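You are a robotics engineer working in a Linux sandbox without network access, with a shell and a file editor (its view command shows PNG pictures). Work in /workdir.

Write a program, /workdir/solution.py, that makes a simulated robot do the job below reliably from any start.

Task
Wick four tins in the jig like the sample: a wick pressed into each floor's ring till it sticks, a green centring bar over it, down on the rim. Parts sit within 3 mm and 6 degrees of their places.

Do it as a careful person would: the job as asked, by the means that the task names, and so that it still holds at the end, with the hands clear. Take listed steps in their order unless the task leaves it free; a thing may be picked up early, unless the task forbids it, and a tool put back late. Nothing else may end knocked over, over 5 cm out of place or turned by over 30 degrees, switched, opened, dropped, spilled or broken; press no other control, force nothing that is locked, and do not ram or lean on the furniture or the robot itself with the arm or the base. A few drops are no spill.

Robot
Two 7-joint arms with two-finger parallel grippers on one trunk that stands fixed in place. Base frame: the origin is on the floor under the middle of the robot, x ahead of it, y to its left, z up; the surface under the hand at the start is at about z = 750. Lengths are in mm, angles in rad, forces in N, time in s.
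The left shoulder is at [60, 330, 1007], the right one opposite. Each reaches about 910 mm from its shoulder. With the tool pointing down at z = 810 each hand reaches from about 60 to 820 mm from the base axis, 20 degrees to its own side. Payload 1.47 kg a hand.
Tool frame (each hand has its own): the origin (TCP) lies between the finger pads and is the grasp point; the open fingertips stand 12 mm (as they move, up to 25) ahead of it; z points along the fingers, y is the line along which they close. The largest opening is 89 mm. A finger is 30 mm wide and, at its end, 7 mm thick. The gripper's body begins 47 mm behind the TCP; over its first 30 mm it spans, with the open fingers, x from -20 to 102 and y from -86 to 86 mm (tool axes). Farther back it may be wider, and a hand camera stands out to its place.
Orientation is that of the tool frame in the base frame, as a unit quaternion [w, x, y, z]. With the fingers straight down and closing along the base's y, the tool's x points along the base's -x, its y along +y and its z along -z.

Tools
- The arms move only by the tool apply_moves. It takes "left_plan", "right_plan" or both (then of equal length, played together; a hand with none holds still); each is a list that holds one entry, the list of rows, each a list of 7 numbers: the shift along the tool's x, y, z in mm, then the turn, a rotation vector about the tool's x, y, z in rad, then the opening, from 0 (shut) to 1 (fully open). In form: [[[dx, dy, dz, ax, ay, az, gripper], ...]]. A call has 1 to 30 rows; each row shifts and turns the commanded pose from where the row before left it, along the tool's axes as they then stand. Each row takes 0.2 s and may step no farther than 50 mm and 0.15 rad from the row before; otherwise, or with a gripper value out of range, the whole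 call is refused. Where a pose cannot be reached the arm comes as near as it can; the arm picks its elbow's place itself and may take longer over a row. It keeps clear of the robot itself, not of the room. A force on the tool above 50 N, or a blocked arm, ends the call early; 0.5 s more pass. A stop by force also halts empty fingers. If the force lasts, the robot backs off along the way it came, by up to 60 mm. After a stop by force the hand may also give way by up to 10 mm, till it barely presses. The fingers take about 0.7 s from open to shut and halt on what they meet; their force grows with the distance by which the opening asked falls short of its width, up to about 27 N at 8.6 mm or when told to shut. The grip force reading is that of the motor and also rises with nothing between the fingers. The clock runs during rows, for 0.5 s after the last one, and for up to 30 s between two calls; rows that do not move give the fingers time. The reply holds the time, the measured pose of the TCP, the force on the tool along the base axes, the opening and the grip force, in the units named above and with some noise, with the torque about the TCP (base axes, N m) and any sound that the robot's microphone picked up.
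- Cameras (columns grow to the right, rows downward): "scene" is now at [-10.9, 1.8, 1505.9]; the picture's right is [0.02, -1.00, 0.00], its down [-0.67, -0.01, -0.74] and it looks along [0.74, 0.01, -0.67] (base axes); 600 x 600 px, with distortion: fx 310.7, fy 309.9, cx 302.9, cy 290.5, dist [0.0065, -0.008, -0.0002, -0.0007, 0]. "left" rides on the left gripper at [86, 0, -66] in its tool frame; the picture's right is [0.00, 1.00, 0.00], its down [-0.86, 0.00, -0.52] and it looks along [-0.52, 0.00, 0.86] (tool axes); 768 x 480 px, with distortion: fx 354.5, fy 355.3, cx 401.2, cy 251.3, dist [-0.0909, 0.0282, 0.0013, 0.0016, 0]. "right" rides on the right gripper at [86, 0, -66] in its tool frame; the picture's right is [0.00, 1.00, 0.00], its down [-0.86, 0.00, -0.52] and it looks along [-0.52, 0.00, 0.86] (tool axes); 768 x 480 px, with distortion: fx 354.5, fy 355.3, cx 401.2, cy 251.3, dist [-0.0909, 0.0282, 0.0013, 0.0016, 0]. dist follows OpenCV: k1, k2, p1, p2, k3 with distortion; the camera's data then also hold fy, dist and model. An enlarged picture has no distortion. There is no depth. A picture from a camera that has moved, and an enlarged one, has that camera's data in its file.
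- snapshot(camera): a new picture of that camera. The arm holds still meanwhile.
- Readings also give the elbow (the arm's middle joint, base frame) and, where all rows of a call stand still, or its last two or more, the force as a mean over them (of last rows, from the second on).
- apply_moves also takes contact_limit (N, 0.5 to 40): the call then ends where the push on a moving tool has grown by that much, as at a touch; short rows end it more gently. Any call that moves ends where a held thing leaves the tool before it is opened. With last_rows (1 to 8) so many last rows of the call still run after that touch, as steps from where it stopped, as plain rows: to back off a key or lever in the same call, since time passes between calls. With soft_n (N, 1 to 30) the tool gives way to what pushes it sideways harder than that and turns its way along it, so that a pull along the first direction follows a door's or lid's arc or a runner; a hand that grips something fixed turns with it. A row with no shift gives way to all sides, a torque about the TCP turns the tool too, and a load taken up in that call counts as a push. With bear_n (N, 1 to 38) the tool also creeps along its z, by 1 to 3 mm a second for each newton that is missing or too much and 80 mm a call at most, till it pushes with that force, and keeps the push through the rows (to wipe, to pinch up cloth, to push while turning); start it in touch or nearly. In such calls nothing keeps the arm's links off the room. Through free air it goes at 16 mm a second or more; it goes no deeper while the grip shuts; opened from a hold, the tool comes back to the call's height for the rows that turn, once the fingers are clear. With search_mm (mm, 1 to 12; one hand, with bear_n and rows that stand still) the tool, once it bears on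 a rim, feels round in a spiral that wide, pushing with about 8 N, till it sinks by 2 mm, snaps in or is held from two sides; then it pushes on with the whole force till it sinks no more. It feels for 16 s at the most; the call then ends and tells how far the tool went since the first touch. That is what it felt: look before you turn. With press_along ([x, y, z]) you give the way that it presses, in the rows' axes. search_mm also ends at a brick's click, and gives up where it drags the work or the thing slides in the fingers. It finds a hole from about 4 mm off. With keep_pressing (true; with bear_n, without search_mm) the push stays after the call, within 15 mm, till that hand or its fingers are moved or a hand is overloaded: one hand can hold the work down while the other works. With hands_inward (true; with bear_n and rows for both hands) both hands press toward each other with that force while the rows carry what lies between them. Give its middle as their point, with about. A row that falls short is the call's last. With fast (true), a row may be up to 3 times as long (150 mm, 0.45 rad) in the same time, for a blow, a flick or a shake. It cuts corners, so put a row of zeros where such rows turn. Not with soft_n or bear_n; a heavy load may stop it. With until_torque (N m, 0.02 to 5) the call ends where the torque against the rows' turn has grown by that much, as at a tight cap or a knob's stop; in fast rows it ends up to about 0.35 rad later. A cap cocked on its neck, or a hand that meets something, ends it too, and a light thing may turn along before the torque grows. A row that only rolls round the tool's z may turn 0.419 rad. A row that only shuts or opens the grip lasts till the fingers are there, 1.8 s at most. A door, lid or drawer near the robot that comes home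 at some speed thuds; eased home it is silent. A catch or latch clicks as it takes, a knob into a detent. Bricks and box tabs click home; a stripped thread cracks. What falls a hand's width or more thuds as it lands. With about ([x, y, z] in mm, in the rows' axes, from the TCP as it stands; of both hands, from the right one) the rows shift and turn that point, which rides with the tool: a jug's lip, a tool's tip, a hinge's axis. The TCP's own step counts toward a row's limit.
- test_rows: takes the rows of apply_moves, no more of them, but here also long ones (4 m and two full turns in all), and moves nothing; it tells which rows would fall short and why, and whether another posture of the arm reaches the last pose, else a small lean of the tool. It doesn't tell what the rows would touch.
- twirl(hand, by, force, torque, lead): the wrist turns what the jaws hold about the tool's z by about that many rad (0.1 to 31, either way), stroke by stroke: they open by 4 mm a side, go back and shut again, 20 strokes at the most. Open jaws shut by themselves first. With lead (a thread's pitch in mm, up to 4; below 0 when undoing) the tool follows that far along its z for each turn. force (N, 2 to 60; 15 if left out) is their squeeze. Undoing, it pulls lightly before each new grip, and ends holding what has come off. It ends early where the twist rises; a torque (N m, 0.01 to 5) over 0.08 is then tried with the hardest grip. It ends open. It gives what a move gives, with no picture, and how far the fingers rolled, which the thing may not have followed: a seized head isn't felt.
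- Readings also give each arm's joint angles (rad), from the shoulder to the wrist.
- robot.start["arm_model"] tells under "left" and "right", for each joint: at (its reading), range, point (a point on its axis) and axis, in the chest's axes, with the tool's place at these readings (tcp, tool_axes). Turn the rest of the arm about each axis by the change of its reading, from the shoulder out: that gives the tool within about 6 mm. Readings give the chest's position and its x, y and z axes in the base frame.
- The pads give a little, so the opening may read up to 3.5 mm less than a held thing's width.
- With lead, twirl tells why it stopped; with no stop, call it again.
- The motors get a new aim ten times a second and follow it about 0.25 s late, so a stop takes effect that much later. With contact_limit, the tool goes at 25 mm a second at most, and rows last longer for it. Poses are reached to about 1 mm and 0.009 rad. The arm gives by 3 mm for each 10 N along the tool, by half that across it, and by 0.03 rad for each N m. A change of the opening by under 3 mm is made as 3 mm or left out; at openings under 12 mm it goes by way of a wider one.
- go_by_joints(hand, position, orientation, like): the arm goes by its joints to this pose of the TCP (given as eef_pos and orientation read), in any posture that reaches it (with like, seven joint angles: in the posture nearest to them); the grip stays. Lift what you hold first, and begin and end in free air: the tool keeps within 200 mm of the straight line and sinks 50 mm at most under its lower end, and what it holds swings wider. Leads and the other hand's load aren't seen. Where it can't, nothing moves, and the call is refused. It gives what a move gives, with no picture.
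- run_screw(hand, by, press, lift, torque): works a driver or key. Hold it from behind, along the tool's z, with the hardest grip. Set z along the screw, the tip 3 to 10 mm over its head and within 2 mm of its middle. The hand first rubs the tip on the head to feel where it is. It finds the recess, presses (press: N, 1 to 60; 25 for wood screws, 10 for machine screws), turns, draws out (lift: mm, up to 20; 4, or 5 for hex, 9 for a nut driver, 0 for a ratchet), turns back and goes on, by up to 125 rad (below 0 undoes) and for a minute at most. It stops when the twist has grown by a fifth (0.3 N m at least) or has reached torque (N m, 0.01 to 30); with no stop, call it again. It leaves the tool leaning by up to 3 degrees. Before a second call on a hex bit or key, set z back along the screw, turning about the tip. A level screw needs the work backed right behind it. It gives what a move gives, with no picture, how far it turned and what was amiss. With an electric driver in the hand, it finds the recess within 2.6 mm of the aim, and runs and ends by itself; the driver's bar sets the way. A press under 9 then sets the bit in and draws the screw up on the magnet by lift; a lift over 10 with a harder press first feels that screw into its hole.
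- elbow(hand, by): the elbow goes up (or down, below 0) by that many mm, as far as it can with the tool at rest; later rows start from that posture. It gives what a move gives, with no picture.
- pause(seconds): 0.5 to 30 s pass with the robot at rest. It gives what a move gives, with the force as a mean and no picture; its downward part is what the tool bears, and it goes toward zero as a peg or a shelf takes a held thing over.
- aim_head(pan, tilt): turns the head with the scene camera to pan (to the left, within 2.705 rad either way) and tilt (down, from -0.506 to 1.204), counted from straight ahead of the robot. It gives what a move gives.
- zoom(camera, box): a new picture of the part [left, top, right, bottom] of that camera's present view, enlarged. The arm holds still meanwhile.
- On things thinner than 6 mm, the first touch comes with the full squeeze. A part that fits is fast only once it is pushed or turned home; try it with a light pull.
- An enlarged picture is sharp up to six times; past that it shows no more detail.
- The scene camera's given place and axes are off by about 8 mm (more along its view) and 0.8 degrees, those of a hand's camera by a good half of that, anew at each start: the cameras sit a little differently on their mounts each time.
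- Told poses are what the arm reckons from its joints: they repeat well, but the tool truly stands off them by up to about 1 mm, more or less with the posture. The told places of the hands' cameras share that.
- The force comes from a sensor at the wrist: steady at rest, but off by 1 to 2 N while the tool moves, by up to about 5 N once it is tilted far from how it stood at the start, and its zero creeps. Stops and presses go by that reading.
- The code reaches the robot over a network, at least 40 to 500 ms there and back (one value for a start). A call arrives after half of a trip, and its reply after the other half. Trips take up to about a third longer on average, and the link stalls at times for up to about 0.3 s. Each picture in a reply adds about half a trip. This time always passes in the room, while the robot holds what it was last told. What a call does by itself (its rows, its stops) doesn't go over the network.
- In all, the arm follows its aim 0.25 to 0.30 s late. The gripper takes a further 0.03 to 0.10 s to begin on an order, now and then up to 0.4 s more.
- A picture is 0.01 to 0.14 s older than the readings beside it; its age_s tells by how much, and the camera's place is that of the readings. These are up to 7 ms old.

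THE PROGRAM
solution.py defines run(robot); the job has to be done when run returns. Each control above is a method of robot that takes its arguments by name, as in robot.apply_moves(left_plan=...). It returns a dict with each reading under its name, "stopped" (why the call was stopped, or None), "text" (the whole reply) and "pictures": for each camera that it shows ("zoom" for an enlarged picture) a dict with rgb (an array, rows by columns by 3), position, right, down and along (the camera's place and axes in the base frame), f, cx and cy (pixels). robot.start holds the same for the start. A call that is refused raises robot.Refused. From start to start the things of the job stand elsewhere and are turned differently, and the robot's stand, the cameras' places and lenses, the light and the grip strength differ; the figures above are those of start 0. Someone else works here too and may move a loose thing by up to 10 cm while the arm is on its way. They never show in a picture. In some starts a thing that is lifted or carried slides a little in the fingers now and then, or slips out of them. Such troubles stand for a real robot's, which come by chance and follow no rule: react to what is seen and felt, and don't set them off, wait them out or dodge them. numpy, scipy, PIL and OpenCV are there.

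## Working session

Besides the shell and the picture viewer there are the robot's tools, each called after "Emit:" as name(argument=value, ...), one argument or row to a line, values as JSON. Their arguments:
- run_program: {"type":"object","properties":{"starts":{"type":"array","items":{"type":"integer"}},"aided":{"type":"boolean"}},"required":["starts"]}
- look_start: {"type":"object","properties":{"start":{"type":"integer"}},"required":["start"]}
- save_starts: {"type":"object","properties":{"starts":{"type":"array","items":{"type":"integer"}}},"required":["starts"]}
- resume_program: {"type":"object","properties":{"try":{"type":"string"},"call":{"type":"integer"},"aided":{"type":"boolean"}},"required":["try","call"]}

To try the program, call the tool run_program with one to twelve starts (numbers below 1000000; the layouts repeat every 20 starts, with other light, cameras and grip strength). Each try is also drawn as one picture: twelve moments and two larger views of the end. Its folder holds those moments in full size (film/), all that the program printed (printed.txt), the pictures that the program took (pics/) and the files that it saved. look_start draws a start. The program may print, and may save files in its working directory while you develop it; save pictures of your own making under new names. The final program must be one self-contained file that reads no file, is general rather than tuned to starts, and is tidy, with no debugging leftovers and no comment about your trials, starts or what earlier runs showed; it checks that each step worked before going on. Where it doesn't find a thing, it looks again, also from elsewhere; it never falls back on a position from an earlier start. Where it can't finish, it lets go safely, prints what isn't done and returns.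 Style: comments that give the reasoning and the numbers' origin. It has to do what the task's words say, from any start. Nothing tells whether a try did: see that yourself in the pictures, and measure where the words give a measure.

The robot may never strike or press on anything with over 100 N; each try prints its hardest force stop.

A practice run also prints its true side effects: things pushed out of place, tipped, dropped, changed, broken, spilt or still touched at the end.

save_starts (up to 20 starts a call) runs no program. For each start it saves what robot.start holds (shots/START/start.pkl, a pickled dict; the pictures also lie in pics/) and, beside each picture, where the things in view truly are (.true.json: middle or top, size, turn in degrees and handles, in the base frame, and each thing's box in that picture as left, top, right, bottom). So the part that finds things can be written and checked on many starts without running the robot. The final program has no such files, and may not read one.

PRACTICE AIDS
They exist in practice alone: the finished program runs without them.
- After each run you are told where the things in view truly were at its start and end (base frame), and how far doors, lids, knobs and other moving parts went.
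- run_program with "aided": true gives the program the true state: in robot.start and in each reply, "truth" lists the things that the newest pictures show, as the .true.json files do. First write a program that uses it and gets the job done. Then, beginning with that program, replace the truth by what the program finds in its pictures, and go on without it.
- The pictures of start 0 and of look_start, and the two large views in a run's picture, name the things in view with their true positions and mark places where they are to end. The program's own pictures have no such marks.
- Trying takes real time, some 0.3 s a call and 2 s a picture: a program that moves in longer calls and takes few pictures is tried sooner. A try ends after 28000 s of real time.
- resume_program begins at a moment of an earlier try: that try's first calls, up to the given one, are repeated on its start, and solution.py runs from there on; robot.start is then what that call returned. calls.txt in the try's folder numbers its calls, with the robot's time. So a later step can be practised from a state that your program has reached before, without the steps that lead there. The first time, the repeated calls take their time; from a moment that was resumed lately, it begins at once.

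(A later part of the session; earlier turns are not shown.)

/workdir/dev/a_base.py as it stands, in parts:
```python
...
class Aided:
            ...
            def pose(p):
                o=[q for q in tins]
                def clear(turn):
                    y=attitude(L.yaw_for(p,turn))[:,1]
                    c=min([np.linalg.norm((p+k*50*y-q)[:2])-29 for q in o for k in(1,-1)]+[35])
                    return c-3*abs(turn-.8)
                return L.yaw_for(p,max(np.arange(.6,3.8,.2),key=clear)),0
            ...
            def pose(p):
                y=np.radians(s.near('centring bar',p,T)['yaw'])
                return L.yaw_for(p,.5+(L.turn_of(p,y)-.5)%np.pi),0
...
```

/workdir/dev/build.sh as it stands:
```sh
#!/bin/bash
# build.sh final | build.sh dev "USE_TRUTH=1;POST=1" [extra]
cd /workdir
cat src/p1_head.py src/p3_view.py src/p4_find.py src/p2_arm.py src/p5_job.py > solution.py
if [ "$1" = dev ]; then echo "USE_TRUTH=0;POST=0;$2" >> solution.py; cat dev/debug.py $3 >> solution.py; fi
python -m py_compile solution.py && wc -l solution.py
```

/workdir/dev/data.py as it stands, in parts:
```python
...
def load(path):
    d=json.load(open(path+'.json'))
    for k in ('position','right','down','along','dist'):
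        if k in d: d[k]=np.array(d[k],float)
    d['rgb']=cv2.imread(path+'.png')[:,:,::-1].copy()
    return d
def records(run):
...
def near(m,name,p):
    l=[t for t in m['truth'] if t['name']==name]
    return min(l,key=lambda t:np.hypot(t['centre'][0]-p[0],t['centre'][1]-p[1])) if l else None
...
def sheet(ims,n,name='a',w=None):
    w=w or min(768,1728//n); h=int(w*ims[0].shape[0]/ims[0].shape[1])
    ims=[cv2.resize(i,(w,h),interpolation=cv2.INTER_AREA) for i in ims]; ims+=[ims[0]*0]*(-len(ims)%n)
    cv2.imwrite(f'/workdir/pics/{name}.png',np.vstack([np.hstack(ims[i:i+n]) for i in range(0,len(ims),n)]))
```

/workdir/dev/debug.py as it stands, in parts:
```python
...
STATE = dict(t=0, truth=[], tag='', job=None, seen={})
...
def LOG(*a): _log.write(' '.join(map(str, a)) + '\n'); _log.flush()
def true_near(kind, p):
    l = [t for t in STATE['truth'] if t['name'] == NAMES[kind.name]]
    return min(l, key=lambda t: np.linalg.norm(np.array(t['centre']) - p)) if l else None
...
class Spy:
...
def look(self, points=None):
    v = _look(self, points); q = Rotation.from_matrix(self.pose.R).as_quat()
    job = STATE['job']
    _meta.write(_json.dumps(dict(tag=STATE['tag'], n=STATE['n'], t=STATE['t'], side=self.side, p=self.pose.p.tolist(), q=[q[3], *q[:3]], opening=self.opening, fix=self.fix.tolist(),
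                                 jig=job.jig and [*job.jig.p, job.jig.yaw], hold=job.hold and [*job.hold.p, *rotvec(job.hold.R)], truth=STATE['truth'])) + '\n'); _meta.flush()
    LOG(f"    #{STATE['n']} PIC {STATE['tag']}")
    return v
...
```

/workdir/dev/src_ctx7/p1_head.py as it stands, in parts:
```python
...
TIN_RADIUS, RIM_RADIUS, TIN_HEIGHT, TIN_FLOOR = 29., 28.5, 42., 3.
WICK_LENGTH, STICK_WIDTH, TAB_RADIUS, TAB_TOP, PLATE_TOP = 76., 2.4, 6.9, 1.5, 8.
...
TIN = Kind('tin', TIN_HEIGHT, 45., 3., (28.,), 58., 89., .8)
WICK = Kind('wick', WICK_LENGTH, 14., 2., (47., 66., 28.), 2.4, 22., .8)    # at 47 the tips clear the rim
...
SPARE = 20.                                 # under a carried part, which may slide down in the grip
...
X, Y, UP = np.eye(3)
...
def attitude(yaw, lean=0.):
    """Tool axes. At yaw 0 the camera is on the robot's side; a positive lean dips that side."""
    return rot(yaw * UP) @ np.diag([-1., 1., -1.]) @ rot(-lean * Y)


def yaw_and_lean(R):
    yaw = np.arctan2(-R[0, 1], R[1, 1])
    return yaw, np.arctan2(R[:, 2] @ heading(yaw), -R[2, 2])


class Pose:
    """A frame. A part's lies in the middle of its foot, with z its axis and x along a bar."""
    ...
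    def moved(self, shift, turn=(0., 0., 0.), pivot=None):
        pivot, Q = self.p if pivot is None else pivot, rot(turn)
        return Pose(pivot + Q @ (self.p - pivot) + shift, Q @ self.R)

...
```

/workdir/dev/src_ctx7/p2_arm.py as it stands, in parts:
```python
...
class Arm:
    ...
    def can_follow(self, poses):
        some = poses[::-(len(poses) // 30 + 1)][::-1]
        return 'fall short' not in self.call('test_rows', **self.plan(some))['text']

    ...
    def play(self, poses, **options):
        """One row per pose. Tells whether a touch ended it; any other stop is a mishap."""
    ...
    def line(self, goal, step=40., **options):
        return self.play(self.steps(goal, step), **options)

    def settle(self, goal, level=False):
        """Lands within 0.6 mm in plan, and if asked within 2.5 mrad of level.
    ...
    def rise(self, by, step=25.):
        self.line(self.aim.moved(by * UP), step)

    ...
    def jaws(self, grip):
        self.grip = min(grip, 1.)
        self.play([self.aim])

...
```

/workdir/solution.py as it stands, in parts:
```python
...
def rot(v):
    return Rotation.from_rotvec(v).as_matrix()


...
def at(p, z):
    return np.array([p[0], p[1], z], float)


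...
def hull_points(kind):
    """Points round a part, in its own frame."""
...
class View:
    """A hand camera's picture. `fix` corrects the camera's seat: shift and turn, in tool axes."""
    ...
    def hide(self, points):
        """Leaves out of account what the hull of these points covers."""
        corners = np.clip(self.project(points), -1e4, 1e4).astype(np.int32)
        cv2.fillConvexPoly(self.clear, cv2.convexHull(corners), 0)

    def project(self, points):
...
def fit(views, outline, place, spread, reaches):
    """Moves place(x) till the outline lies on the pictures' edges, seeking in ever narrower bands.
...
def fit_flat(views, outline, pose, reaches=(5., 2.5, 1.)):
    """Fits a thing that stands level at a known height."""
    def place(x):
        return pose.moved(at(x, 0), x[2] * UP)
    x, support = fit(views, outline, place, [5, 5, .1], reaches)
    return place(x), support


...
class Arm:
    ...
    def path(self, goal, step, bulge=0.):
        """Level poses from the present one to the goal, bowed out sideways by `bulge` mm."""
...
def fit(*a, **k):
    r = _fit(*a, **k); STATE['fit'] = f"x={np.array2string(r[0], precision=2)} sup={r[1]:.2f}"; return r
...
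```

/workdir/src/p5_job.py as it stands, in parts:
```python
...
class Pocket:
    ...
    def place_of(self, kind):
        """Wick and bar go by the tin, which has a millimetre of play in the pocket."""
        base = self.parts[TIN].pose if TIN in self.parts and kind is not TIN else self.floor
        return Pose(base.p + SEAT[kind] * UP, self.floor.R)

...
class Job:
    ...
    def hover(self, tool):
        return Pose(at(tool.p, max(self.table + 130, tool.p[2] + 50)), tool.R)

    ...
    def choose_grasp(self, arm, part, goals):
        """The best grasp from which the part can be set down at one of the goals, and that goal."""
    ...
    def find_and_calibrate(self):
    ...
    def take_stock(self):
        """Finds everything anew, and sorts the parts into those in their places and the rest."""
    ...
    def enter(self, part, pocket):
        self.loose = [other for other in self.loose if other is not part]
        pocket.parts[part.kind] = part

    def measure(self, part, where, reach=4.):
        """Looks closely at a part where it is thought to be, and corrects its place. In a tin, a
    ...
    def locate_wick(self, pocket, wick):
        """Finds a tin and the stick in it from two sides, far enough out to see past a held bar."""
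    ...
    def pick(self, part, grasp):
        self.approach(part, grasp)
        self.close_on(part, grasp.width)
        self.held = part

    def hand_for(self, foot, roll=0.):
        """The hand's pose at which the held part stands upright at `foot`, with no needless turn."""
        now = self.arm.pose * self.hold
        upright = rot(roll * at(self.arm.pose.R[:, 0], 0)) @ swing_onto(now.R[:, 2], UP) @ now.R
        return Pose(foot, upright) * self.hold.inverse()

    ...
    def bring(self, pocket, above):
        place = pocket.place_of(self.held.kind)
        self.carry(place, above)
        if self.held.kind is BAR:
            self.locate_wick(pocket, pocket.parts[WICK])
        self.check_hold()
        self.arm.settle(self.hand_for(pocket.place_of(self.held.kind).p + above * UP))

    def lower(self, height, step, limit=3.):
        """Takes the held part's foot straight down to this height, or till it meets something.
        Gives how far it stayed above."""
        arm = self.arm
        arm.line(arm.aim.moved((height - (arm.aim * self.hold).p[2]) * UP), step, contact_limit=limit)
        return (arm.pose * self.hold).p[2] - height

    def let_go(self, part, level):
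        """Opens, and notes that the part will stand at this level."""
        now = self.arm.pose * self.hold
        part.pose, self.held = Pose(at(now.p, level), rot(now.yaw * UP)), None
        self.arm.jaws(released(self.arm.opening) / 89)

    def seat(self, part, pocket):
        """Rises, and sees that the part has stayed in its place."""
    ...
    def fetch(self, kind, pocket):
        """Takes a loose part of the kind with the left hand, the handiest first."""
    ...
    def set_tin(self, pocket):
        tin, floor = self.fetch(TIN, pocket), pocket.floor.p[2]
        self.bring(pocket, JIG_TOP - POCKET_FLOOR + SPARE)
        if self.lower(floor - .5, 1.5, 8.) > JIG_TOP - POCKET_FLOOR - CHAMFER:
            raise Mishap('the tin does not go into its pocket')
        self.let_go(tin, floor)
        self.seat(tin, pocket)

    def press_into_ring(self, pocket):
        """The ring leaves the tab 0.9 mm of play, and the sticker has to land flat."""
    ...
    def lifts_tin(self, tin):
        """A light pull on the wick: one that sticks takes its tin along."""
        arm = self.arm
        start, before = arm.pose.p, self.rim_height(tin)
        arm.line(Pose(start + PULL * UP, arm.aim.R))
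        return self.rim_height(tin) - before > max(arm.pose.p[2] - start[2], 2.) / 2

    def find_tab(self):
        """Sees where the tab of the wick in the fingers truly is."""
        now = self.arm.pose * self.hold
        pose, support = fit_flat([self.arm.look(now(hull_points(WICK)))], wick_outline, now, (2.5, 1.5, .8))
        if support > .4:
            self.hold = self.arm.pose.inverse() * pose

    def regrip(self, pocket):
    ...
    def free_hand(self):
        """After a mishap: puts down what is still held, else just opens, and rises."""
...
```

Emit:
run_program(
  starts=[3,9],
  aided=true,
)

```text
start 3: the program ran to its end; ended at 1316 s after 1112 calls; force stops 0; side effects: none; picture: runs/048_start3/film.png
truly, at the start (base frame, mm): wicking jig middle [547.0, 176.0, 761.0], turned -171.0 degrees; candle tin middle [445.0, 450.0, 771.0], turned 117.0 degrees; tabbed wick middle [641.0, -16.0, 796.0], turned -101.0 degrees; centring bar middle [491.0, -153.0, 758.0], turned 164.0 degrees; candle tin middle [542.0, 371.0, 771.0], turned 81.0 degrees; tabbed wick middle [634.0, -54.0, 796.0], turned -101.0 degrees; centring bar middle [498.0, 8.0, 758.0], turned -31.0 degrees; candle tin middle [642.0, 371.0, 771.0], turned -83.0 degrees; tabbed wick middle [626.0, -91.0, 796.0], turned -101.0 degrees; centring bar middle [531.0, -80.0, 758.0], turned 127.0 degrees; candle tin middle [472.0, 561.0, 771.0], turned -47.0 degrees; tabbed wick middle [619.0, -128.0, 796.0], turned -101.0 degrees; centring bar middle [448.0, -79.0, 758.0], turned -85.0 degrees; wick plate middle [627.0, -72.0, 754.0], turned -101.0 degrees
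truly, at the end (base frame, mm): wicking jig middle [545.0, 175.0, 761.0], turned -171.0 degrees; candle tin middle [490.0, 214.0, 783.0], turned 84.0 degrees; tabbed wick middle [583.0, 230.0, 803.0], turned -122.0 degrees; centring bar middle [490.0, 214.0, 806.0], turned -81.0 degrees; candle tin middle [584.0, 230.0, 783.0], turned 70.0 degrees; tabbed wick middle [489.0, 214.0, 803.0], turned -131.0 degrees; centring bar middle [584.0, 230.0, 806.0], turned -81.0 degrees; candle tin middle [600.0, 137.0, 783.0], turned -38.0 degrees; tabbed wick middle [599.0, 136.0, 803.0], turned -143.0 degrees; centring bar middle [507.0, 120.0, 806.0], turned 99.0 degrees; candle tin middle [506.0, 120.0, 783.0], turned -98.0 degrees; tabbed wick middle [506.0, 120.0, 803.0], turned -87.0 degrees; centring bar middle [600.0, 136.0, 806.0], turned -81.0 degrees; wick plate middle [625.0, -71.0, 754.0], turned -101.0 degrees; sample board middle [777.0, 237.0, 793.0], turned -86.0 degrees; metal sheet middle [829.0, -88.0, 751.0], turned -93.0 degrees
truly, parts that move: spray button slides from 0 (shut) to 4 (open) mm: -0 at the start, -0 to -0 on the way, -0 at the end
Looking again, since the bar does not go down on the rim.
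All four tins are wicked.
Wick 1 is pressed in, but has not held a pull.
Wick 2 is pressed in, but has not held a pull.
presses  cp 1- 1- 1- 1 2+ 3+ 4+- 1- 1- 1- 1- 2- 2- 2- 2- 1- 1- 1- 1- 2- 2- 2- 2- 2- 2- 2- 2 t 1153.2 cpu 133
bonds  x(2.0,2.0) x(2.0,2.3) S(0.0,-0.3) S(0.7,0.0)

start 9: the program ran to its end; ended at 1112 s after 852 calls; force stops 0; side effects: none; picture: runs/048_start9/film.png
truly, at the start (base frame, mm): wicking jig middle [569.0, 148.0, 761.0], turned 171.0 degrees; candle tin middle [566.0, 308.0, 771.0], turned -92.0 degrees; tabbed wick middle [675.0, -19.0, 796.0], turned -88.0 degrees; centring bar middle [570.0, -31.0, 758.0], turned 105.0 degrees; candle tin middle [545.0, 412.0, 771.0], turned -118.0 degrees; tabbed wick middle [676.0, -57.0, 796.0], turned -88.0 degrees; centring bar middle [596.0, -129.0, 758.0], turned 127.0 degrees; candle tin middle [673.0, 344.0, 771.0], turned 138.0 degrees; tabbed wick middle [677.0, -95.0, 796.0], turned -88.0 degrees; centring bar middle [526.0, -155.0, 758.0], turned -68.0 degrees; candle tin middle [647.0, 483.0, 771.0], turned 18.0 degrees; tabbed wick middle [678.0, -133.0, 796.0], turned -88.0 degrees; centring bar middle [660.0, -196.0, 758.0], turned -172.0 degrees
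truly, at the end (base frame, mm): wicking jig middle [568.0, 148.0, 761.0], turned 171.0 degrees; candle tin middle [622.0, 186.0, 783.0], turned -96.0 degrees; tabbed wick middle [623.0, 186.0, 803.0], turned -52.0 degrees; centring bar middle [623.0, 186.0, 806.0], turned 81.0 degrees; candle tin middle [529.0, 203.0, 783.0], turned -129.0 degrees; tabbed wick middle [528.0, 202.0, 803.0], turned -41.0 degrees; centring bar middle [529.0, 202.0, 806.0], turned 81.0 degrees; candle tin middle [608.0, 94.0, 783.0], turned 145.0 degrees; tabbed wick middle [607.0, 94.0, 803.0], turned -61.0 degrees; centring bar middle [608.0, 93.0, 806.0], turned -99.0 degrees; candle tin middle [514.0, 109.0, 783.0], turned -14.0 degrees; tabbed wick middle [514.0, 108.0, 803.0], turned -46.0 degrees; centring bar middle [515.0, 108.0, 806.0], turned 81.0 degrees; wick plate middle [673.0, -76.0, 754.0], turned -88.0 degrees; sample board middle [799.0, 222.0, 793.0], turned -91.0 degrees
truly, parts that move: spray button slides from 0 (shut) to 4 (open) mm: -0 at the start, -0 to -0 on the way, -0 at the end
Looking again, since the hand met something on its way to the tin.
Looking again, since the wick does not bear on the floor of its tin.
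Looking again, since the wick does not bear on the floor of its tin.
Looking again, since the wick is not where it was.
Looking again, since the wick does not bear on the floor of its tin.
Looking again, since the wick is not where it was.
All four tins are wicked.
presses  1+ 2- 2- 2+ cp++ t 948.9 cpu 112
bonds  S(0.7,-0.3) S(0.0,0.0) S(0.0,0.0) S(0.0,0.0)
```

```bash
cd /workdir; awk '/set_tin \(/{n++} n>=4' runs/048_start3/log.txt | awk '/^check_hold/{c++} c>=1' | sed -n 1,62p | cut -c1-190
```

```text
check_hold (0.0s): [wick [583.2 232.7 823.8] tilt 0.1 err [ 0.2  1.7 -1.2] truetilt 0] x=[0.69 0.79 0.  ] sup=0.82
    #204 l t=292.3 n=2 at=[583.6, 230.9, 888.7] F=[0.3, 0.0, 0.3] op=2.4 tl=[2, 1] M=[0.0, 0.04, -0.01] J=[ 0.1  0.3  0.1  1.9 -0.   0.9 -2.2]  
    #205 PIC measure tin in its pocket
measure tin in its pocket (0.0s): [tin [583.  231.1 761.5] tilt 0.0 err [-1.   1.1 -0.5] truetilt 0] x=[-0.74 -1.   -0.  ] sup=0.96
    #206 l t=297.8 n=23 at=[584.3, 230.8, 833.6] F=[0.2, -0.3, 0.2] op=2.4 tl=[2, 1] M=[0.04, 0.01, 0.0] J=[ 0.1  0.4  0.1  2.  -0.   0.8 -2.2] {'contact_limit': 3.0} 
lower (0.0s): over 0.1 [wick [584.6 231.9 768.6] tilt 0.1 err [ 0.5  1.9 -0.4] truetilt 0] x=[-0.74 -1.   -0.  ] sup=0.96
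    #207 l t=298.8 n=2 at=[582.7, 230.3, 831.5] F=[0.4, 0.2, 0.1] op=2.4 tl=[2, 1] M=[-0.02, 0.05, 0.0] J=[ 0.1  0.4  0.1  2.  -0.   0.8 -2.2]  
    #208 l t=301.0 n=8 at=[583.2, 230.0, 829.2] F=[-0.2, 0.1, 2.7] op=2.4 tl=[2, 1] M=[0.01, 0.05, 0.0] J=[ 0.1  0.4  0.1  2.  -0.   0.8 -2.2] {'bear_n': 1.5} 
press_into_ring (0.0s): F [-0.2, 0.1, 2.7] over [ 0.5  0.  -0.3] tilt [0.7 0.7] [wick [583.5 231.1 764.2] tilt 0.1 err [ 0.5  1.1 -0.8] truetilt 0]
    #209 PIC rim_height tin
rim_height tin (0.0s): x=[ 0.42  0.81 -0.2 ] sup=0.93 [tin [583.  231.1 761.3] tilt 0.0 err [-1.   1.1 -0.7] truetilt 0]
    #210 l t=301.9 n=1 at=[583.1, 229.9, 832.2] F=[0.1, -0.3, 0.0] op=2.4 tl=[2, 1] M=[0.05, 0.0, -0.01] J=[ 0.1  0.4  0.1  2.  -0.   0.8 -2.2]  
    #211 PIC rim_height tin
rim_height tin (0.0s): x=[ 0.4   0.51 -0.15] sup=0.92 [tin [583.  231.1 761.3] tilt 0.0 err [-1.   1.1 -0.7] truetilt 0]
lifts_tin tin (0.0s): -
    #212 l t=303.3 n=3 at=[583.7, 230.1, 842.5] F=[0.0, 0.0, 0.0] op=2.4 tl=[2, 1] M=[-0.01, 0.01, -0.01] J=[ 0.1  0.4  0.1  2.  -0.   0.8 -2.2]  
    #213 PIC find_tab
find_tab (0.0s): [wick [583.4 230.7 777.5] tilt 0.1 err [-0.7  0.7 -0.5] truetilt 0] x=[-0.62 -0.53 -0.  ] sup=0.88
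    #214 PIC measure tin in its pocket
measure tin in its pocket (0.0s): [tin [583.2 231.2 761.5] tilt 0.0 err [-0.8  1.2 -0.5] truetilt 0] x=[0.23 0.17 0.  ] sup=0.92
    #215 l t=304.9 n=4 at=[584.0, 229.9, 833.6] F=[0.1, -0.1, 0.2] op=2.4 tl=[2, 1] M=[0.02, 0.01, 0.0] J=[ 0.1  0.4  0.1  2.  -0.   0.8 -2.2] {'contact_limit': 3.0} 
lower (0.0s): over 0.1 [wick [583.7 230.5 768.6] tilt 0.1 err [-0.4  1.5 -0.4] truetilt 0] x=[0.23 0.17 0.  ] sup=0.92
    #216 l t=305.9 n=2 at=[583.6, 230.7, 831.6] F=[0.4, -0.1, 0.1] op=2.4 tl=[2, 1] M=[0.01, 0.06, 0.0] J=[ 0.1  0.4  0.1  2.  -0.   0.8 -2.2]  
    #217 l t=308.1 n=8 at=[584.1, 230.4, 829.3] F=[-0.2, 0.2, 2.6] op=2.4 tl=[2, 1] M=[-0.01, 0.06, -0.01] J=[ 0.1  0.4  0.1  2.  -0.   0.8 -2.2] {'bear_n': 1.5} 
press_into_ring (0.0s): F [-0.2, 0.2, 2.6] over [ 0.6 -0.3 -0.2] tilt [0.7 0.7] [wick [583.8 231.  764.3] tilt 0.1 err [-0.3  1.  -0.7] truetilt 0]
    #218 PIC rim_height tin
rim_height tin (0.0s): x=[ 0.12  0.39 -0.25] sup=0.88 [tin [583.2 231.2 761.2] tilt 0.0 err [-0.8  1.2 -0.8] truetilt 0]
    #219 l t=309.1 n=1 at=[583.9, 230.5, 832.3] F=[0.4, -0.1, 0.1] op=2.4 tl=[2, 1] M=[0.0, 0.05, -0.01] J=[ 0.1  0.4  0.1  2.  -0.   0.8 -2.2]  
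    #220 PIC rim_height tin
rim_height tin (0.0s): x=[ 0.36  0.39 -0.15] sup=0.92 [tin [583.2 231.2 761.3] tilt 0.0 err [-0.8  1.2 -0.7] truetilt 0]
lifts_tin tin (0.0s): -
    #221 l t=310.4 n=3 at=[583.9, 230.3, 842.3] F=[0.4, -0.2, 0.0] op=2.4 tl=[2, 1] M=[0.03, 0.06, -0.01] J=[ 0.1  0.4  0.1  2.  -0.   0.8 -2.2]  
    #222 PIC find_tab
find_tab (0.0s): [wick [583.8 231.2 777.3] tilt 0.1 err [-0.3  1.2 -0.7] truetilt 0] x=[0.19 0.39 0.  ] sup=0.92
    #223 PIC measure tin in its pocket
measure tin in its pocket (0.0s): [tin [583.3 231.6 761.5] tilt 0.0 err [-0.7  1.6 -0.5] truetilt 0] x=[0.09 0.32 0.  ] sup=0.92
    #224 l t=312.0 n=4 at=[584.2, 230.6, 833.2] F=[0.3, -0.2, 0.0] op=2.4 tl=[2, 1] M=[0.02, 0.05, -0.01] J=[ 0.1  0.4  0.1  2.  -0.   0.8 -2.2] {'contact_limit': 3.0} 
lower (0.0s): over -0.3 [wick [584.1 231.5 768.2] tilt 0.1 err [ 0.   1.5 -0.8] truetilt 0] x=[0.09 0.32 0.  ] sup=0.92
    #225 l t=313.0 n=2 at=[584.1, 230.3, 831.0] F=[0.2, -0.2, 0.0] op=2.4 tl=[2, 1] M=[0.03, 0.03, -0.01] J=[ 0.1  0.4  0.1  2.  -0.   0.8 -2.2]  
    #226 l t=314.0 n=2 at=[583.6, 231.0, 831.4] F=[0.4, -0.1, -0.1] op=2.4 tl=[2, 1] M=[0.01, 0.04, -0.01] J=[ 0.1  0.4  0.1  2.  -0.   0.8 -2.2]  
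    #227 l t=316.3 n=8 at=[584.0, 230.8, 829.3] F=[-0.4, 0.1, 2.8] op=2.4 tl=[2, 1] M=[0.02, 0.06, -0.01] J=[ 0.1  0.4  0.1  2.  -0.   0.8 -2.2] {'bear_n': 1.5} 
press_into_ring (0.0s): F [-0.4, 0.1, 2.8] over [ 0.6  0.2 -0.2] tilt [0.7 0.7] [wick [583.9 231.7 764.3] tilt 0.1 err [-0.2  1.7 -0.7] truetilt 0]
    #228 PIC rim_height tin
rim_height tin (0.0s): x=[ 0.13  0.09 -0.41] sup=0.92 [tin [583.3 231.6 761.1] tilt 0.0 err [-0.7  1.6 -0.9] truetilt 0]
    #229 l t=317.2 n=1 at=[583.6, 231.0, 831.9] F=[0.1, 0.0, -0.2] op=2.4 tl=[2, 1] M=[-0.02, 0.01, 0.0] J=[ 0.1  0.4  0.1  2.  -0.   0.8 -2.2]  
    #230 PIC rim_height tin
rim_height tin (0.0s): x=[-0.04  0.23 -0.31] sup=0.88 [tin [583.3 231.6 761.2] tilt 0.0 err [-0.7  1.6 -0.8] truetilt 0]
lifts_tin tin (0.1s): -
    #231 l t=318.5 n=3 at=[583.6, 230.8, 842.4] F=[0.1, -0.2, -0.3] op=2.4 tl=[2, 1] M=[0.02, 0.01, -0.01] J=[ 0.1  0.4  0.1  2.  -0.   0.8 -2.2]  
    #232 PIC find_tab
find_tab (0.0s): [wick [583.5 231.4 777.4] tilt 0.1 err [-0.6  1.4 -0.6] truetilt 0] x=[ 0.02 -0.3  -0.  ] sup=0.93
    #233 PIC measure tin in its pocket
measure tin in its pocket (0.0s): [tin [583.  231.3 761.5] tilt 0.0 err [-1.   1.3 -0.5] truetilt 0] x=[-0.25 -0.26  0.  ] sup=0.92
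    #234 l t=320.2 n=4 at=[583.9, 230.9, 833.4] F=[0.3, -0.1, 0.3] op=2.4 tl=[2, 1] M=[0.02, 0.05, -0.01] J=[ 0.1  0.4  0.1  2.  -0.   0.8 -2.2] {'contact_limit': 3.0} 
lower (0.0s): over -0.1 [wick [583.8 231.5 768.4] tilt 0.1 err [-0.3  1.5 -0.6] truetilt 0] x=[-0.25 -0.26  0.  ] sup=0.92
    #235 l t=321.2 n=2 at=[583.3, 230.5, 831.7] F=[0.2, -0.3, 0.1] op=2.4 tl=[1, 3] M=[0.04, 0.03, 0.0] J=[ 0.1  0.4  0.1  2.  -0.1  0.8 -2.2]  
    #236 l t=323.4 n=8 at=[583.1, 230.6, 829.3] F=[-0.1, -0.1, 2.3] op=2.4 tl=[1, 3] M=[0.02, 0.03, -0.02] J=[ 0.1  0.4  0.1  2.  -0.1  0.8 -2.2] {'bear_n': 1.5} 
press_into_ring (0.0s): F [-0.1, -0.1, 2.3] over [-0.1  0.1 -0.2] tilt [ 1.4 -1.2] [wick [582.9 231.4 764.3] tilt 0.1 err [-0.1  1.3 -0.7] truetilt 0]
    #237 l t=324.4 n=1 at=[583.2, 230.3, 828.3] F=[0.2, -0.2, 0.0] op=16.1 tl=[1, 3] M=[0.02, 0.03, 0.0] J=[ 0.1  0.4  0.1  2.  -0.1  0.8 -2.2]  
    #238 l t=325.8 n=3 at=[583.3, 230.0, 879.6] F=[0.1, -0.2, -0.3] op=16.1 tl=[1, 3] M=[0.01, 0.01, -0.01] J=[ 0.1  0.3  0.1  1.9 -0.   0.9 -2.2]  
    #239 l t=326.8 n=2 at=[565.2, 251.7, 879.4] F=[0.1, -0.3, 0.0] op=16.1 tl=[2, 1] M=[0.04, 0.01, 0.0] J=[ 0.1  0.2  0.1  2.  -0.   0.9 -2.3]  
    #240 PIC locate_wick wick
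```

```bash
cd /workdir; grep -E "^(press_into|!!|lifts|find_tab|check_hold.*wick|choose_grasp wick|free_hand|put_down|set_wick|shift)" runs/048_start9/log.txt | grep -v "^!! set_" | cut -c1-175 | head -48; grep -E "FINAL" runs/048_start*/log.txt | cut -c1-200
```

```text
free_hand (0.0s): 
choose_grasp wick (0.1s): left [674.2 -18.3 821.4] turn 0.52 lean 0.05 jaws 22.0 goal [623.  189.2 763.4]
check_hold (0.0s): [wick [622.2 189.3 822. ] tilt 0.2 err [ 0.2  0.1 -2. ] truetilt 0] x=[ 0.62 -0.75 -0.  ] sup=0.81
press_into_ring (0.0s): F [-0.1, -0.2, 2.8] over [-0.  -0.6 -0.4] tilt [-1.8  0.2] [wick [623.4 188.4 763. ] tilt 0.1 err [-0.6  1.4 -2. ] truetilt 0]
lifts_tin tin (0.1s): +
set_wick (0.4s): 
choose_grasp wick (0.1s): left [674.5 -56.4 821.3] turn 0.56 lean 0.10 jaws 22.0 goal [529.3 202.7 763.4]
check_hold (0.1s): [wick [529.5 202.3 817.6] tilt 0.1 err [ 0.5  1.4 -6.4] truetilt 0] x=[0.5  2.85 0.04] sup=0.24
!! press_into_ring: the wick does not bear on the floor of its tin x=[0.2  0.31 0.  ] sup=0.87
put_down (0.1s): 
free_hand (0.1s): 
choose_grasp wick (0.1s): left [571.8 311.3 813.4] turn 0.73 lean 0.00 jaws 22.0 goal [528.7 202.9 763.4]
check_hold (0.0s): [wick [528.5 203.3 822.9] tilt 0.2 err [ 0.6  1.2 -1.1] truetilt 0] x=[-0.16  0.81  0.  ] sup=0.84
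press_into_ring (0.0s): F [0.1, -0.1, 2.9] over [-0.  -0.7 -0.2] tilt [-2.5  1.9] [wick [528.9 202.3 763.2] tilt 0.2 err [ 0.9  1.4 -1.8] truetilt 0]
lifts_tin tin (0.1s): -
find_tab (0.0s): [wick [528.3 202.7 776.3] tilt 0.1 err [ 0.3  0.7 -1.7] truetilt 0] x=[-0.4  -0.13 -0.  ] sup=0.90
press_into_ring (0.0s): F [0.4, -0.1, 1.9] over [ 0.3 -0.   0. ] tilt [-1.2  4.5] [wick [529.1 203.1 763.4] tilt 0.3 err [-0.   1.2 -1.6] truetilt 0]
lifts_tin tin (0.1s): -
find_tab (0.0s): [wick [529.1 203.1 775.2] tilt 0.3 err [ 0.   1.3 -1.8] truetilt 0] x=[0.15 0.25 0.  ] sup=0.90
press_into_ring (0.0s): F [-0.1, 0.2, 2.9] over [ 0.8 -0.6 -0.3] tilt [ 0.6 -1.2] [wick [530.  202.2 763.1] tilt 0.1 err [ 1.   1.1 -1.9] truetilt 0]
set_wick (0.6s): 
choose_grasp wick (0.1s): left [673.6 -94.2 821.1] turn 0.60 lean 0.20 jaws 22.0 goal [608.7  95.1 763.4]
check_hold (0.1s): [wick [608.4  95.3 817.6] tilt 0.1 err [ 0.4  1.3 -7.4] truetilt 0] x=[0.41 1.21 0.01] sup=0.35
!! press_into_ring: the wick does not bear on the floor of its tin x=[ 0.43  0.1  -0.  ] sup=0.89
put_down (0.1s): 
free_hand (0.1s): 
choose_grasp wick (0.1s): left [528.7 201.6 828.4] turn 0.79 lean 0.00 jaws 22.0 goal [529.2 202.8 763.4]
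lifts_tin tin (0.1s): +
set_wick (0.2s): 
choose_grasp wick (0.1s): left [586.6 315.3 816.4] turn 0.73 lean 0.00 jaws 22.0 goal [608.9  94.5 763.4]
!! measure wick where it was: the wick is not where it was x=[ 0.18 -0.78  0.  ] sup=0.02
free_hand (0.0s): 
choose_grasp wick (0.1s): left [607.7  93.5 828.4] turn 0.76 lean 0.00 jaws 22.0 goal [608.3  94.3 763.4]
lifts_tin tin (0.1s): +
set_wick (0.2s): 
choose_grasp wick (0.1s): left [ 673.1 -131.4  820.6] turn 0.47 lean 0.30 jaws 22.0 goal [514.5 108.3 763.4]
check_hold (0.1s): [wick [514.6 107.9 816.6] tilt 0.5 err [ 1.3  1.2 -6.4] truetilt 0] x=[-0.09  0.28  0.  ] sup=0.31
!! press_into_ring: the wick does not bear on the floor of its tin x=[ 0.89  0.38 -0.  ] sup=0.85
put_down (0.1s): 
free_hand (0.1s): 
choose_grasp wick (0.1s): left [570.5 310.2 816.4] turn 0.74 lean 0.00 jaws 22.0 goal [514.9 109.1 763.4]
!! measure wick where it was: the wick is not where it was x=[1.37 0.11 0.  ] sup=0.04
free_hand (0.0s): 
choose_grasp wick (0.1s): left [514.1 107.9 828.4] turn 0.80 lean 0.00 jaws 22.0 goal [513.8 109.1 763.4]
lifts_tin tin (0.1s): +
set_wick (0.3s): 
runs/048_start3/log.txt:set_bar (0.5s): FINAL hole-stick [-2.3, -0.7] hole-tin [2.2, -0.2] stick moved [2.5, -0.5] sup 0.7 1.0 0.9
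runs/048_start3/log.txt:set_bar (0.3s): FINAL hole-stick [-1.7, -0.6] hole-tin [0.1, -0.0] stick moved [0.3, 0.2] sup 0.8 1.0 0.9
runs/048_start3/log.txt:set_bar (0.3s): FINAL hole-stick [0.5, -0.9] hole-tin [0.9, -1.3] stick moved [0.4, -0.4] sup 0.8 1.0 0.9
runs/048_start3/log.txt:set_bar (0.3s): FINAL hole-stick [-0.1, -0.9] hole-tin [0.1, -0.3] stick moved [-0.2, 0.2] sup 0.8 1.0 0.9
runs/048_start3/log.txt:set_bar (0.4s): FINAL hole-stick [0.8, -1.3] hole-tin [0.8, -0.7] stick moved [-1.1, 0.0] sup 0.8 1.0 0.9
runs/048_start9/log.txt:set_bar (0.4s): FINAL hole-stick [-1.2, -0.8] hole-tin [0.5, -1.5] stick moved [-0.0, -0.3] sup 0.8 1.0 0.9
runs/048_start9/log.txt:set_bar (0.4s): FINAL hole-stick [-0.7, -0.3] hole-tin [1.3, -0.5] stick moved [0.4, -0.3] sup 0.9 1.0 0.9
runs/048_start9/log.txt:set_bar (0.5s): FINAL hole-stick [0.1, -0.9] hole-tin [1.4, -0.5] stick moved [-0.8, 0.1] sup 0.8 1.0 0.9
runs/048_start9/log.txt:set_bar (0.5s): FINAL hole-stick [-0.4, -0.1] hole-tin [0.3, -0.9] stick moved [0.0, 0.0] sup 0.8 0.0 0.9
```

```bash
cd /workdir; cat > dev/x9.py <<'E'

# ---- experiment: does the sticker wear? T tilt test, u pull test, digits poke, r press again, P first press
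def tilt_test(job, pocket):
    tin, arm = pocket.parts[TIN], job.left
    arm.line(job.hover(arm.aim), 20.)
    wick = pocket.parts.pop(WICK)
    job.pick(tin, job.choose_grasp(arm, tin, [pocket.floor])[0])
    arm.rise(80, 25.); up = arm.aim
    way = max((1, -1), key=lambda s: arm.can_follow([up.moved(0, s * a * up.R[:, 1]) for a in np.linspace(.12, .6, 5)]) + .1 * s)
    arm.play([up.moved(0, way * a * up.R[:, 1]) for a in np.linspace(.12, .6, 5)])
    arm.look(); t, w = true_near(TIN, arm.pose.p), true_near(WICK, arm.pose.p)
    arm.line(up); arm.settle(job.hand_for(pocket.floor.p + 16 * UP)); job.lower(pocket.floor.p[2] - .5, 2.5, 8.); job.let_go(tin, pocket.floor.p[2]); job.seat(tin, pocket)
    wick.pose = pocket.place_of(WICK); pocket.parts[WICK] = wick
    return 'S' if abs(t['tilt'] - w['tilt']) < 3 else 'x'

def poke(job, pocket, degrees):
    arm, wick = job.left, pocket.parts[WICK]
    arm.line(job.hover(arm.aim), 20.); job.measure(wick, 'there'); arm.jaws(0.)
    R = attitude(yaw_and_lean(arm.aim.R)[0]); y = R[:, 1]
    touch = wick.pose(WICK_LENGTH * UP) + (24.5 - 5) * UP - (7.5 + 1.2) * y
    arm.line(Pose(touch - 6 * y + 15 * UP, R)); arm.line(Pose(touch - 6 * y, R), 10.)
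    for d in np.arange(degrees * 1.3 + 1, 25, 2):
        arm.line(Pose(touch + d * y, R), 1.5); arm.look()
        t, w = true_near(TIN, pocket.floor.p), true_near(WICK, pocket.floor.p)
        if w['tilt'] >= degrees: break
    arm.line(Pose(touch - 6 * y, R), 1.5); arm.line(job.hover(arm.aim), 20.); job.locate_wick(pocket, wick)
    return ''

def step(job, pocket, c):
    global PRESS
    arm, level = job.left, pocket.place_of(WICK).p[2]
    if c.isdigit(): return poke(job, pocket, int(c))
    if c == 'T': return tilt_test(job, pocket)
    if c in 'PQ':
        wick = job.fetch(WICK, pocket); job.bring(pocket, TIN_HEIGHT - TIN_FLOOR + SPARE)
    else:
        wick = job.regrip(pocket)
    if c == 'u':
        note = '+' if job.lifts_tin(pocket.parts[TIN]) else '-'
    else:
        if c in 'rq': arm.rise(8, 4.); job.find_tab()
        PRESS = 1.5 if c in 'Pr' else 5.; pocket.presses = 0
        job.press_into_ring(pocket); note = f'{arm.force[2]:.1f}'
    job.let_go(wick, level); job.enter(wick, pocket)
    return note

def retry(job, f):
    try: return f()
    except Mishap: job.free_hand(); job.take_stock(); return f()

def run(robot):
    job = Job(Spy(robot)); STATE['job'] = job
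    try:
        job.find_and_calibrate(); job.take_stock()
        for pocket in job.pockets: retry(job, lambda: job.set_tin(pocket))
    except Exception:
        print(_tb.format_exc()[-500:]); return
    for pocket, plan in zip(job.pockets, PLANS):
        notes = ''
        try:
            for c in plan:
                LOG('STEP', c); notes += ' ' + c
                notes += retry(job, lambda: step(job, pocket, c)) if c in 'PQ' else step(job, pocket, c)
                if notes[-1] == 'x': break
        except Exception as e:
            notes += ' !' + str(e)[:60]; LOG(_tb.format_exc()); job.free_hand()
        print(notes)
E
dev/build.sh dev "PLANS=['PT2rT2rT2rT2rTu','P2r2r2rTu2rT','PT2qT2qT2qT2qTu','Q2q2q2qTu2qT']" dev/x9.py
```

```text
1685 solution.py
```

Emit:
run_program(
  starts=[8],
  aided=true,
)

```text
start 8: the program ran to its end; ended at 1262 s after 806 calls; force stops 0; side effects: none; picture: runs/049_start8/film.png
truly, at the start (base frame, mm): wicking jig middle [515.0, 140.0, 761.0], turned -90.0 degrees; candle tin middle [451.0, 335.0, 771.0], turned -80.0 degrees; tabbed wick middle [540.0, -62.0, 796.0], turned -86.0 degrees; centring bar middle [363.0, 99.0, 758.0], turned -92.0 degrees; candle tin middle [378.0, 424.0, 771.0], turned 66.0 degrees; tabbed wick middle [542.0, -100.0, 796.0], turned -86.0 degrees; centring bar middle [456.0, -44.0, 758.0], turned 77.0 degrees; candle tin middle [483.0, 466.0, 771.0], turned -9.0 degrees; tabbed wick middle [545.0, -138.0, 796.0], turned -86.0 degrees; centring bar middle [368.0, -83.0, 758.0], turned -66.0 degrees; candle tin middle [365.0, 229.0, 771.0], turned 23.0 degrees; tabbed wick middle [548.0, -176.0, 796.0], turned -86.0 degrees; centring bar middle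 [462.0, -198.0, 758.0], turned -71.0 degrees; wick plate middle [541.0, -119.0, 754.0], turned -86.0 degrees; metal sheet middle [729.0, -138.0, 751.0], turned -93.0 degrees; candle jar middle [789.0, -51.0, 798.0], turned -20.0 degrees
truly, at the end (base frame, mm): wicking jig middle [515.0, 140.0, 761.0], turned -90.0 degrees; candle tin middle [467.0, 186.0, 783.0], turned -98.0 degrees; tabbed wick middle [562.0, 186.0, 803.0], turned -129.0 degrees; centring bar middle [363.0, 99.0, 758.0], turned -92.0 degrees; candle tin middle [562.0, 91.0, 783.0], turned 21.0 degrees; tabbed wick middle [467.0, 186.0, 803.0], turned -134.0 degrees; centring bar middle [456.0, -44.0, 758.0], turned 77.0 degrees; candle tin middle [467.0, 91.0, 783.0], turned -54.0 degrees; tabbed wick middle [583.0, 102.0, 800.0], turned -165.0 degrees; centring bar middle [368.0, -83.0, 758.0], turned -66.0 degrees; candle tin middle [562.0, 186.0, 783.0], turned 25.0 degrees; tabbed wick middle [489.0, 97.0, 801.0], turned -64.0 degrees; centring bar middle [462.0, -198.0, 758.0], turned -71.0 degrees; wick plate middle [541.0, -120.0, 754.0], turned -86.0 degrees; sample board middle [695.0, 156.0, 793.0], turned -88.0 degrees; candle jar middle [789.0, -51.0, 798.0], turned -20.0 degrees
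 P1.9 TS 2 r1.9 TS 2 r2.0 TS 2 r1.9 TS 2 r2.5 TS u-
 P1.9 2 r2.1 2 r1.9 2 r2.5 TS u+ 2 r2.0 TS
 P2.2 Tx
 Q4.1 2 q5.2 2 q5.0 2 q4.0 TS u+ 2 q5.1 Tx
```

```bash
cd /workdir; grep -E "^(locate_wick|set_wick|set_bar|!! set|lifts)" runs/048_start3/log.txt | sed -E 's/\[tin.*off/off/' | cut -c1-110 | awk '/^lifts/{printf "%s", $4; next} {print}' | head -40
cat > /tmp/v.py <<'E'
import sys; sys.path.insert(0,'/workdir/dev'); sys.path.insert(0,'/workdir')
from data import *
import solution as S
rs=[r for r in records('048_start3') if r['tag'].startswith('rim_height')]
ims=[]
for r in [rs[0],rs[2],rs[4],rs[6],rs[8],rs[10]]:
    v=S.View(load(r['file']),S.Pose(r['p'],r['R']),r['opening'],np.array(r['fix'])); print(r['n'],end=' ')
    h=S.Pose(r['hold'][:3],S.rot(r['hold'][3:])); c=v.project((v.tool*h).p).astype(int)
    im=load(r['file'])['rgb'][:,:,::-1]; im=np.pad(im,((99,99),(99,99),(0,0)))[c[1]+99-70:c[1]+99+40,c[0]+99-80:c[0]+99+80]
    ims.append(cv2.resize(im,None,fx=3,fy=3,interpolation=cv2.INTER_CUBIC))
sheet(ims,3,w=480)
E
cd /tmp && python v.py
```

```text
---locate_wick wick (0.1s): off [-0.89, -0.71] x=[-0.89 -0.71  0.  ] sup=1.00
set_wick (0.7s): 
+locate_wick wick (0.1s): off [-1.24, -0.92] x=[-1.24 -0.92  0.  ] sup=1.00
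set_wick (0.4s): 
+locate_wick wick (0.1s): off [-0.62, -0.19] x=[-0.62 -0.19  0.  ] sup=1.00
set_wick (0.4s): 
+locate_wick wick (0.1s): off [1.76, 0.8] x=[1.76 0.8  0.  ] sup=1.00
set_wick (0.4s): 
locate_wick wick (0.1s): off [-0.54, -2.09] x=[-0.54 -2.09  0.  ] sup=1.00
set_bar (0.5s): FINAL hole-stick [-2.3, -0.7] hole-tin [2.2, -0.2] stick moved [2.5, -0.5] sup 0.7 1.0 0.9
locate_wick wick (0.1s): off [-0.44, -1.47] x=[-0.44 -1.47  0.  ] sup=1.00
set_bar (0.3s): FINAL hole-stick [-1.7, -0.6] hole-tin [0.1, -0.0] stick moved [0.3, 0.2] sup 0.8 1.0 0.9
locate_wick wick (0.1s): off [0.49, -0.1] x=[ 0.49 -0.1   0.  ] sup=1.00
set_bar (0.3s): FINAL hole-stick [0.5, -0.9] hole-tin [0.9, -1.3] stick moved [0.4, -0.4] sup 0.8 1.0 0.9
----locate_wick wick (0.1s): off [0.08, -0.3] x=[ 0.08 -0.3   0.  ] sup=1.00
set_wick (0.8s): 
----locate_wick wick (0.1s): off [-1.23, -0.49] x=[-1.23 -0.49  0.  ] sup=1.00
set_wick (0.7s): 
----locate_wick wick (0.1s): off [-0.7, -0.77] x=[-0.7  -0.77  0.  ] sup=1.00
set_wick (0.7s): 
----locate_wick wick (0.1s): off [-0.8, -0.18] x=[-0.8  -0.18  0.  ] sup=1.00
set_wick (0.6s): 
locate_wick wick (0.1s): off [-0.43, -2.11] x=[-0.43 -2.11  0.  ] sup=1.00
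!! set_bar: the bar does not go down on the rim x=[ 0.97 -0.07 -0.  ] sup=0.96
----locate_wick wick (0.1s): off [-1.18, -0.37] x=[-1.18 -0.37  0.  ] sup=1.00
set_wick (0.6s): 
locate_wick wick (0.1s): off [-0.62, -0.71] x=[-0.62 -0.71  0.  ] sup=1.00
set_bar (0.3s): FINAL hole-stick [-0.1, -0.9] hole-tin [0.1, -0.3] stick moved [-0.2, 0.2] sup 0.8 1.0 0.9
locate_wick wick (0.1s): off [-0.26, -0.74] x=[-0.26 -0.74  0.  ] sup=1.00
set_bar (0.4s): FINAL hole-stick [0.8, -1.3] hole-tin [0.8, -0.7] stick moved [-1.1, 0.0] sup 0.8 1.0 0.9
209 218 228 261 286 315 
```

View /workdir/pics/a.png

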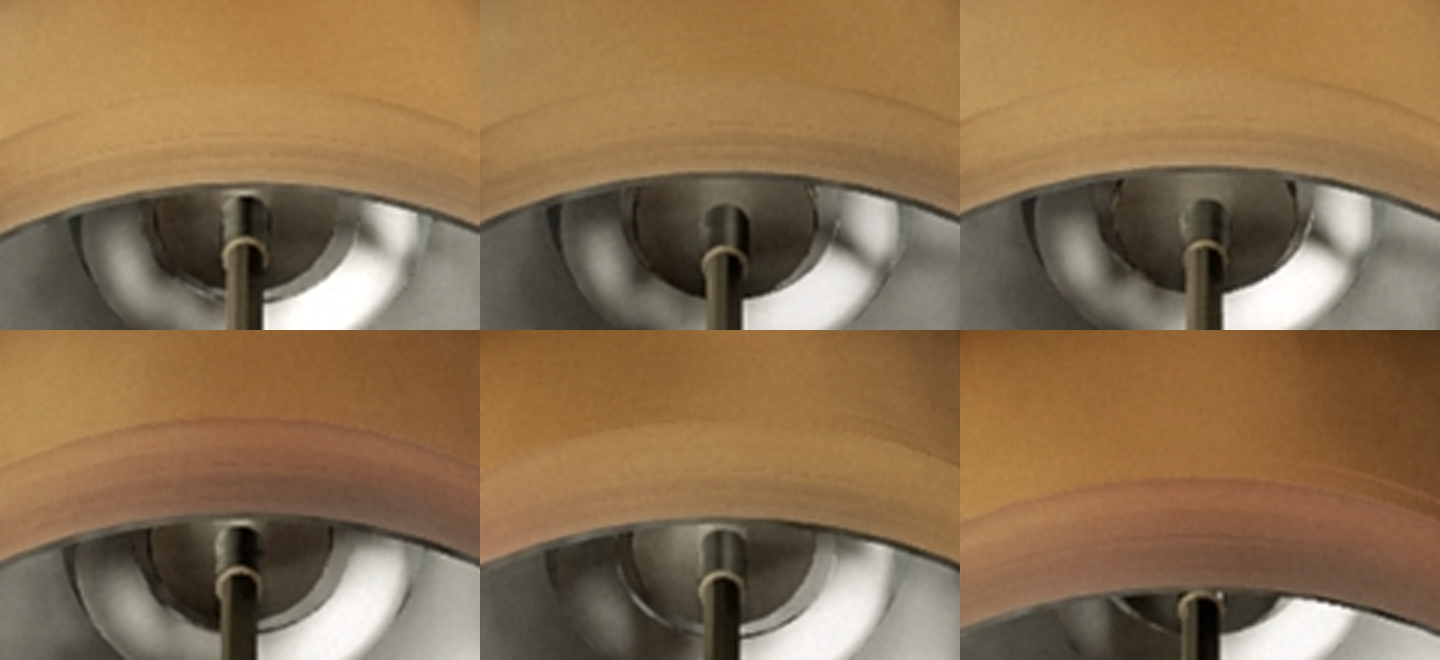

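```bash
cd /workdir; cat > dev/t16.py <<'E'
import sys; sys.path.insert(0,'/workdir/dev'); sys.path.insert(0,'/workdir')
import os; os.chdir('/tmp')
from data import *
import solution as S
np.set_printoptions(precision=2,suppress=True)
rs=[r for r in records(sys.argv[1]) if r['tag'].startswith('locate_wick')]
for a,b in list(zip(rs[::2],rs[1::2]))[:int(sys.argv[2])]:
    vs=[S.View(load(r['file']),S.Pose(r['p'],r['R']),r['opening'],np.array(r['fix'])) for r in (a,b)]
    mid=(a['p']+b['p'])/2+a['R'][:,2]*18
    t=near(a,'candle tin',mid); z=a['jig'][2]-10; R=a['R']
    p0=S.Pose([*t['centre'][:2],z])
    if a['opening']>17:
        for v,r in zip(vs,(a,b)): v.hide((v.tool*S.Pose(r['hold'][:3],S.rot(r['hold'][3:])))(S.hull_points(S.BAR)))
    f=lambda d:(R.T@S.at(d,0))[:2]
    tb=S.fit_flat(vs,S.tin_outline,p0,(4.,2.5,1.5,.8))[0]
    ts=[S.fit_flat([v],S.tin_outline,tb,(2.5,1.5,.8))[0] for v in vs]
    zs=[S.fit([v],S.tin_outline,tb.moved,[2,2,4],(2.,1.))[0][2] for v in vs]
    w0=S.Pose(tb.p+3*S.UP)
    w=S.fit_flat(vs,S.shaft_outline,w0,(4.,2.5,1.5,.8))[0]
    wt=[S.fit_flat([v],S.stick_outline,w,(1.5,.8))[0] for v in vs]
    print(a['n'],a['opening'],'age',[load(r['file']).get('age_s') for r in (a,b)],'rim diff',f(ts[0].p-ts[1].p),'z',np.array(zs),'off',f(w.p-tb.p),'by tip',f(wt[0].p-ts[0].p),f(wt[1].p-ts[1].p))
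E
python dev/t16.py 048_start3 9; python dev/t16.py 048_start9 9
```

```text
240 16.1 age [0.111, 0.092] rim diff [-0.23 -0.32] z [-0.09 -0.52] off [1.14 0.02] by tip [ 0.56 -0.15] [ 2.05 -0.47]
267 16.1 age [0.098, 0.099] rim diff [-0.17  0.07] z [-0.28 -0.21] off [ 1.5  -0.32] by tip [ 1.22 -0.48] [ 1.21 -0.21]
292 16.1 age [0.116, 0.097] rim diff [-0.73  0.23] z [ 0.07 -0.58] off [0.61 0.09] by tip [0.89 0.13] [ 1.15 -0.05]
321 16.1 age [0.123, 0.104] rim diff [0.09 0.65] z [-0.21 -0.33] off [-1.92  0.02] by tip [-0.37  0.35] [-0.1  -0.01]
335 17.8 age [0.091, 0.116] rim diff [-0.49 -0.31] z [-0.1  -0.86] off [1.97 0.87] by tip [1.01 0.59] [0.93 0.87]
366 17.8 age [0.115, 0.096] rim diff [-0.1   0.01] z [-0.38 -1.1 ] off [1.38 0.68] by tip [0.9  0.51] [0.83 0.87]
397 17.8 age [0.121, 0.096] rim diff [-0.48  0.09] z [-0.53 -0.35] off [ 0.17 -0.46] by tip [ 0.52 -0.49] [ 0.25 -0.5 ]
594 16.1 age [0.118, 0.099] rim diff [-0.05  0.35] z [-0.32 -0.1 ] off [ 0.13 -0.29] by tip [ 0.41 -0.27] [ 0.39 -0.16]
644 16.1 age [0.12, 0.095] rim diff [ 0.04 -0.25] z [-0.09 -0.07] off [1.31 0.18] by tip [-0.44 -0.31] [ 2.   -0.16]
215 15.9 age [0.043, 0.039] rim diff [ 0.06 -0.31] z [-0.65 -0.49] off [ 0.96 -0.96] by tip [ 0.61 -0.89] [ 0.72 -1.  ]
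317 15.9 age [0.046, 0.026] rim diff [-0.27 -0.19] z [-0.22 -0.33] off [ 1.22 -0.44] by tip [ 0.96 -0.45] [ 1.11 -0.52]
408 15.9 age [0.025, 0.028] rim diff [ 0.21 -0.  ] z [-0.53 -0.37] off [ 0.88 -0.5 ] by tip [ 0.9  -0.43] [ 1.09 -0.5 ]
459 15.9 age [0.035, 0.052] rim diff [ 0.1  -0.25] z [-0.49 -0.36] off [ 1.68 -0.22] by tip [ 1.16 -0.25] [ 1.27 -0.12]
584 15.9 age [0.039, 0.052] rim diff [0.46 0.27] z [-0.76 -0.32] off [ 0.2  -1.38] by tip [ 0.66 -1.27] [ 0.86 -1.27]
598 18.0 age [0.035, 0.039] rim diff [ 0.2  -0.03] z [-0.82 -0.71] off [ 1.66 -0.77] by tip [ 1.17 -0.79] [ 1.19 -0.47]
630 18.0 age [0.024, 0.027] rim diff [-0.03 -0.12] z [-0.71 -0.55] off [ 1.62 -0.12] by tip [ 1.32 -0.1 ] [1.07 0.06]
661 18.0 age [0.045, 0.048] rim diff [-0.03 -0.52] z [-0.78 -0.56] off [2.02 0.25] by tip [0.83 0.32] [1.  0.5]
692 18.0 age [0.041, 0.035] rim diff [0.43 0.1 ] z [ 2.72 -0.13] off [ 0.75 -0.81] by tip [ 0.55 -0.54] [ 0.73 -0.71]
```

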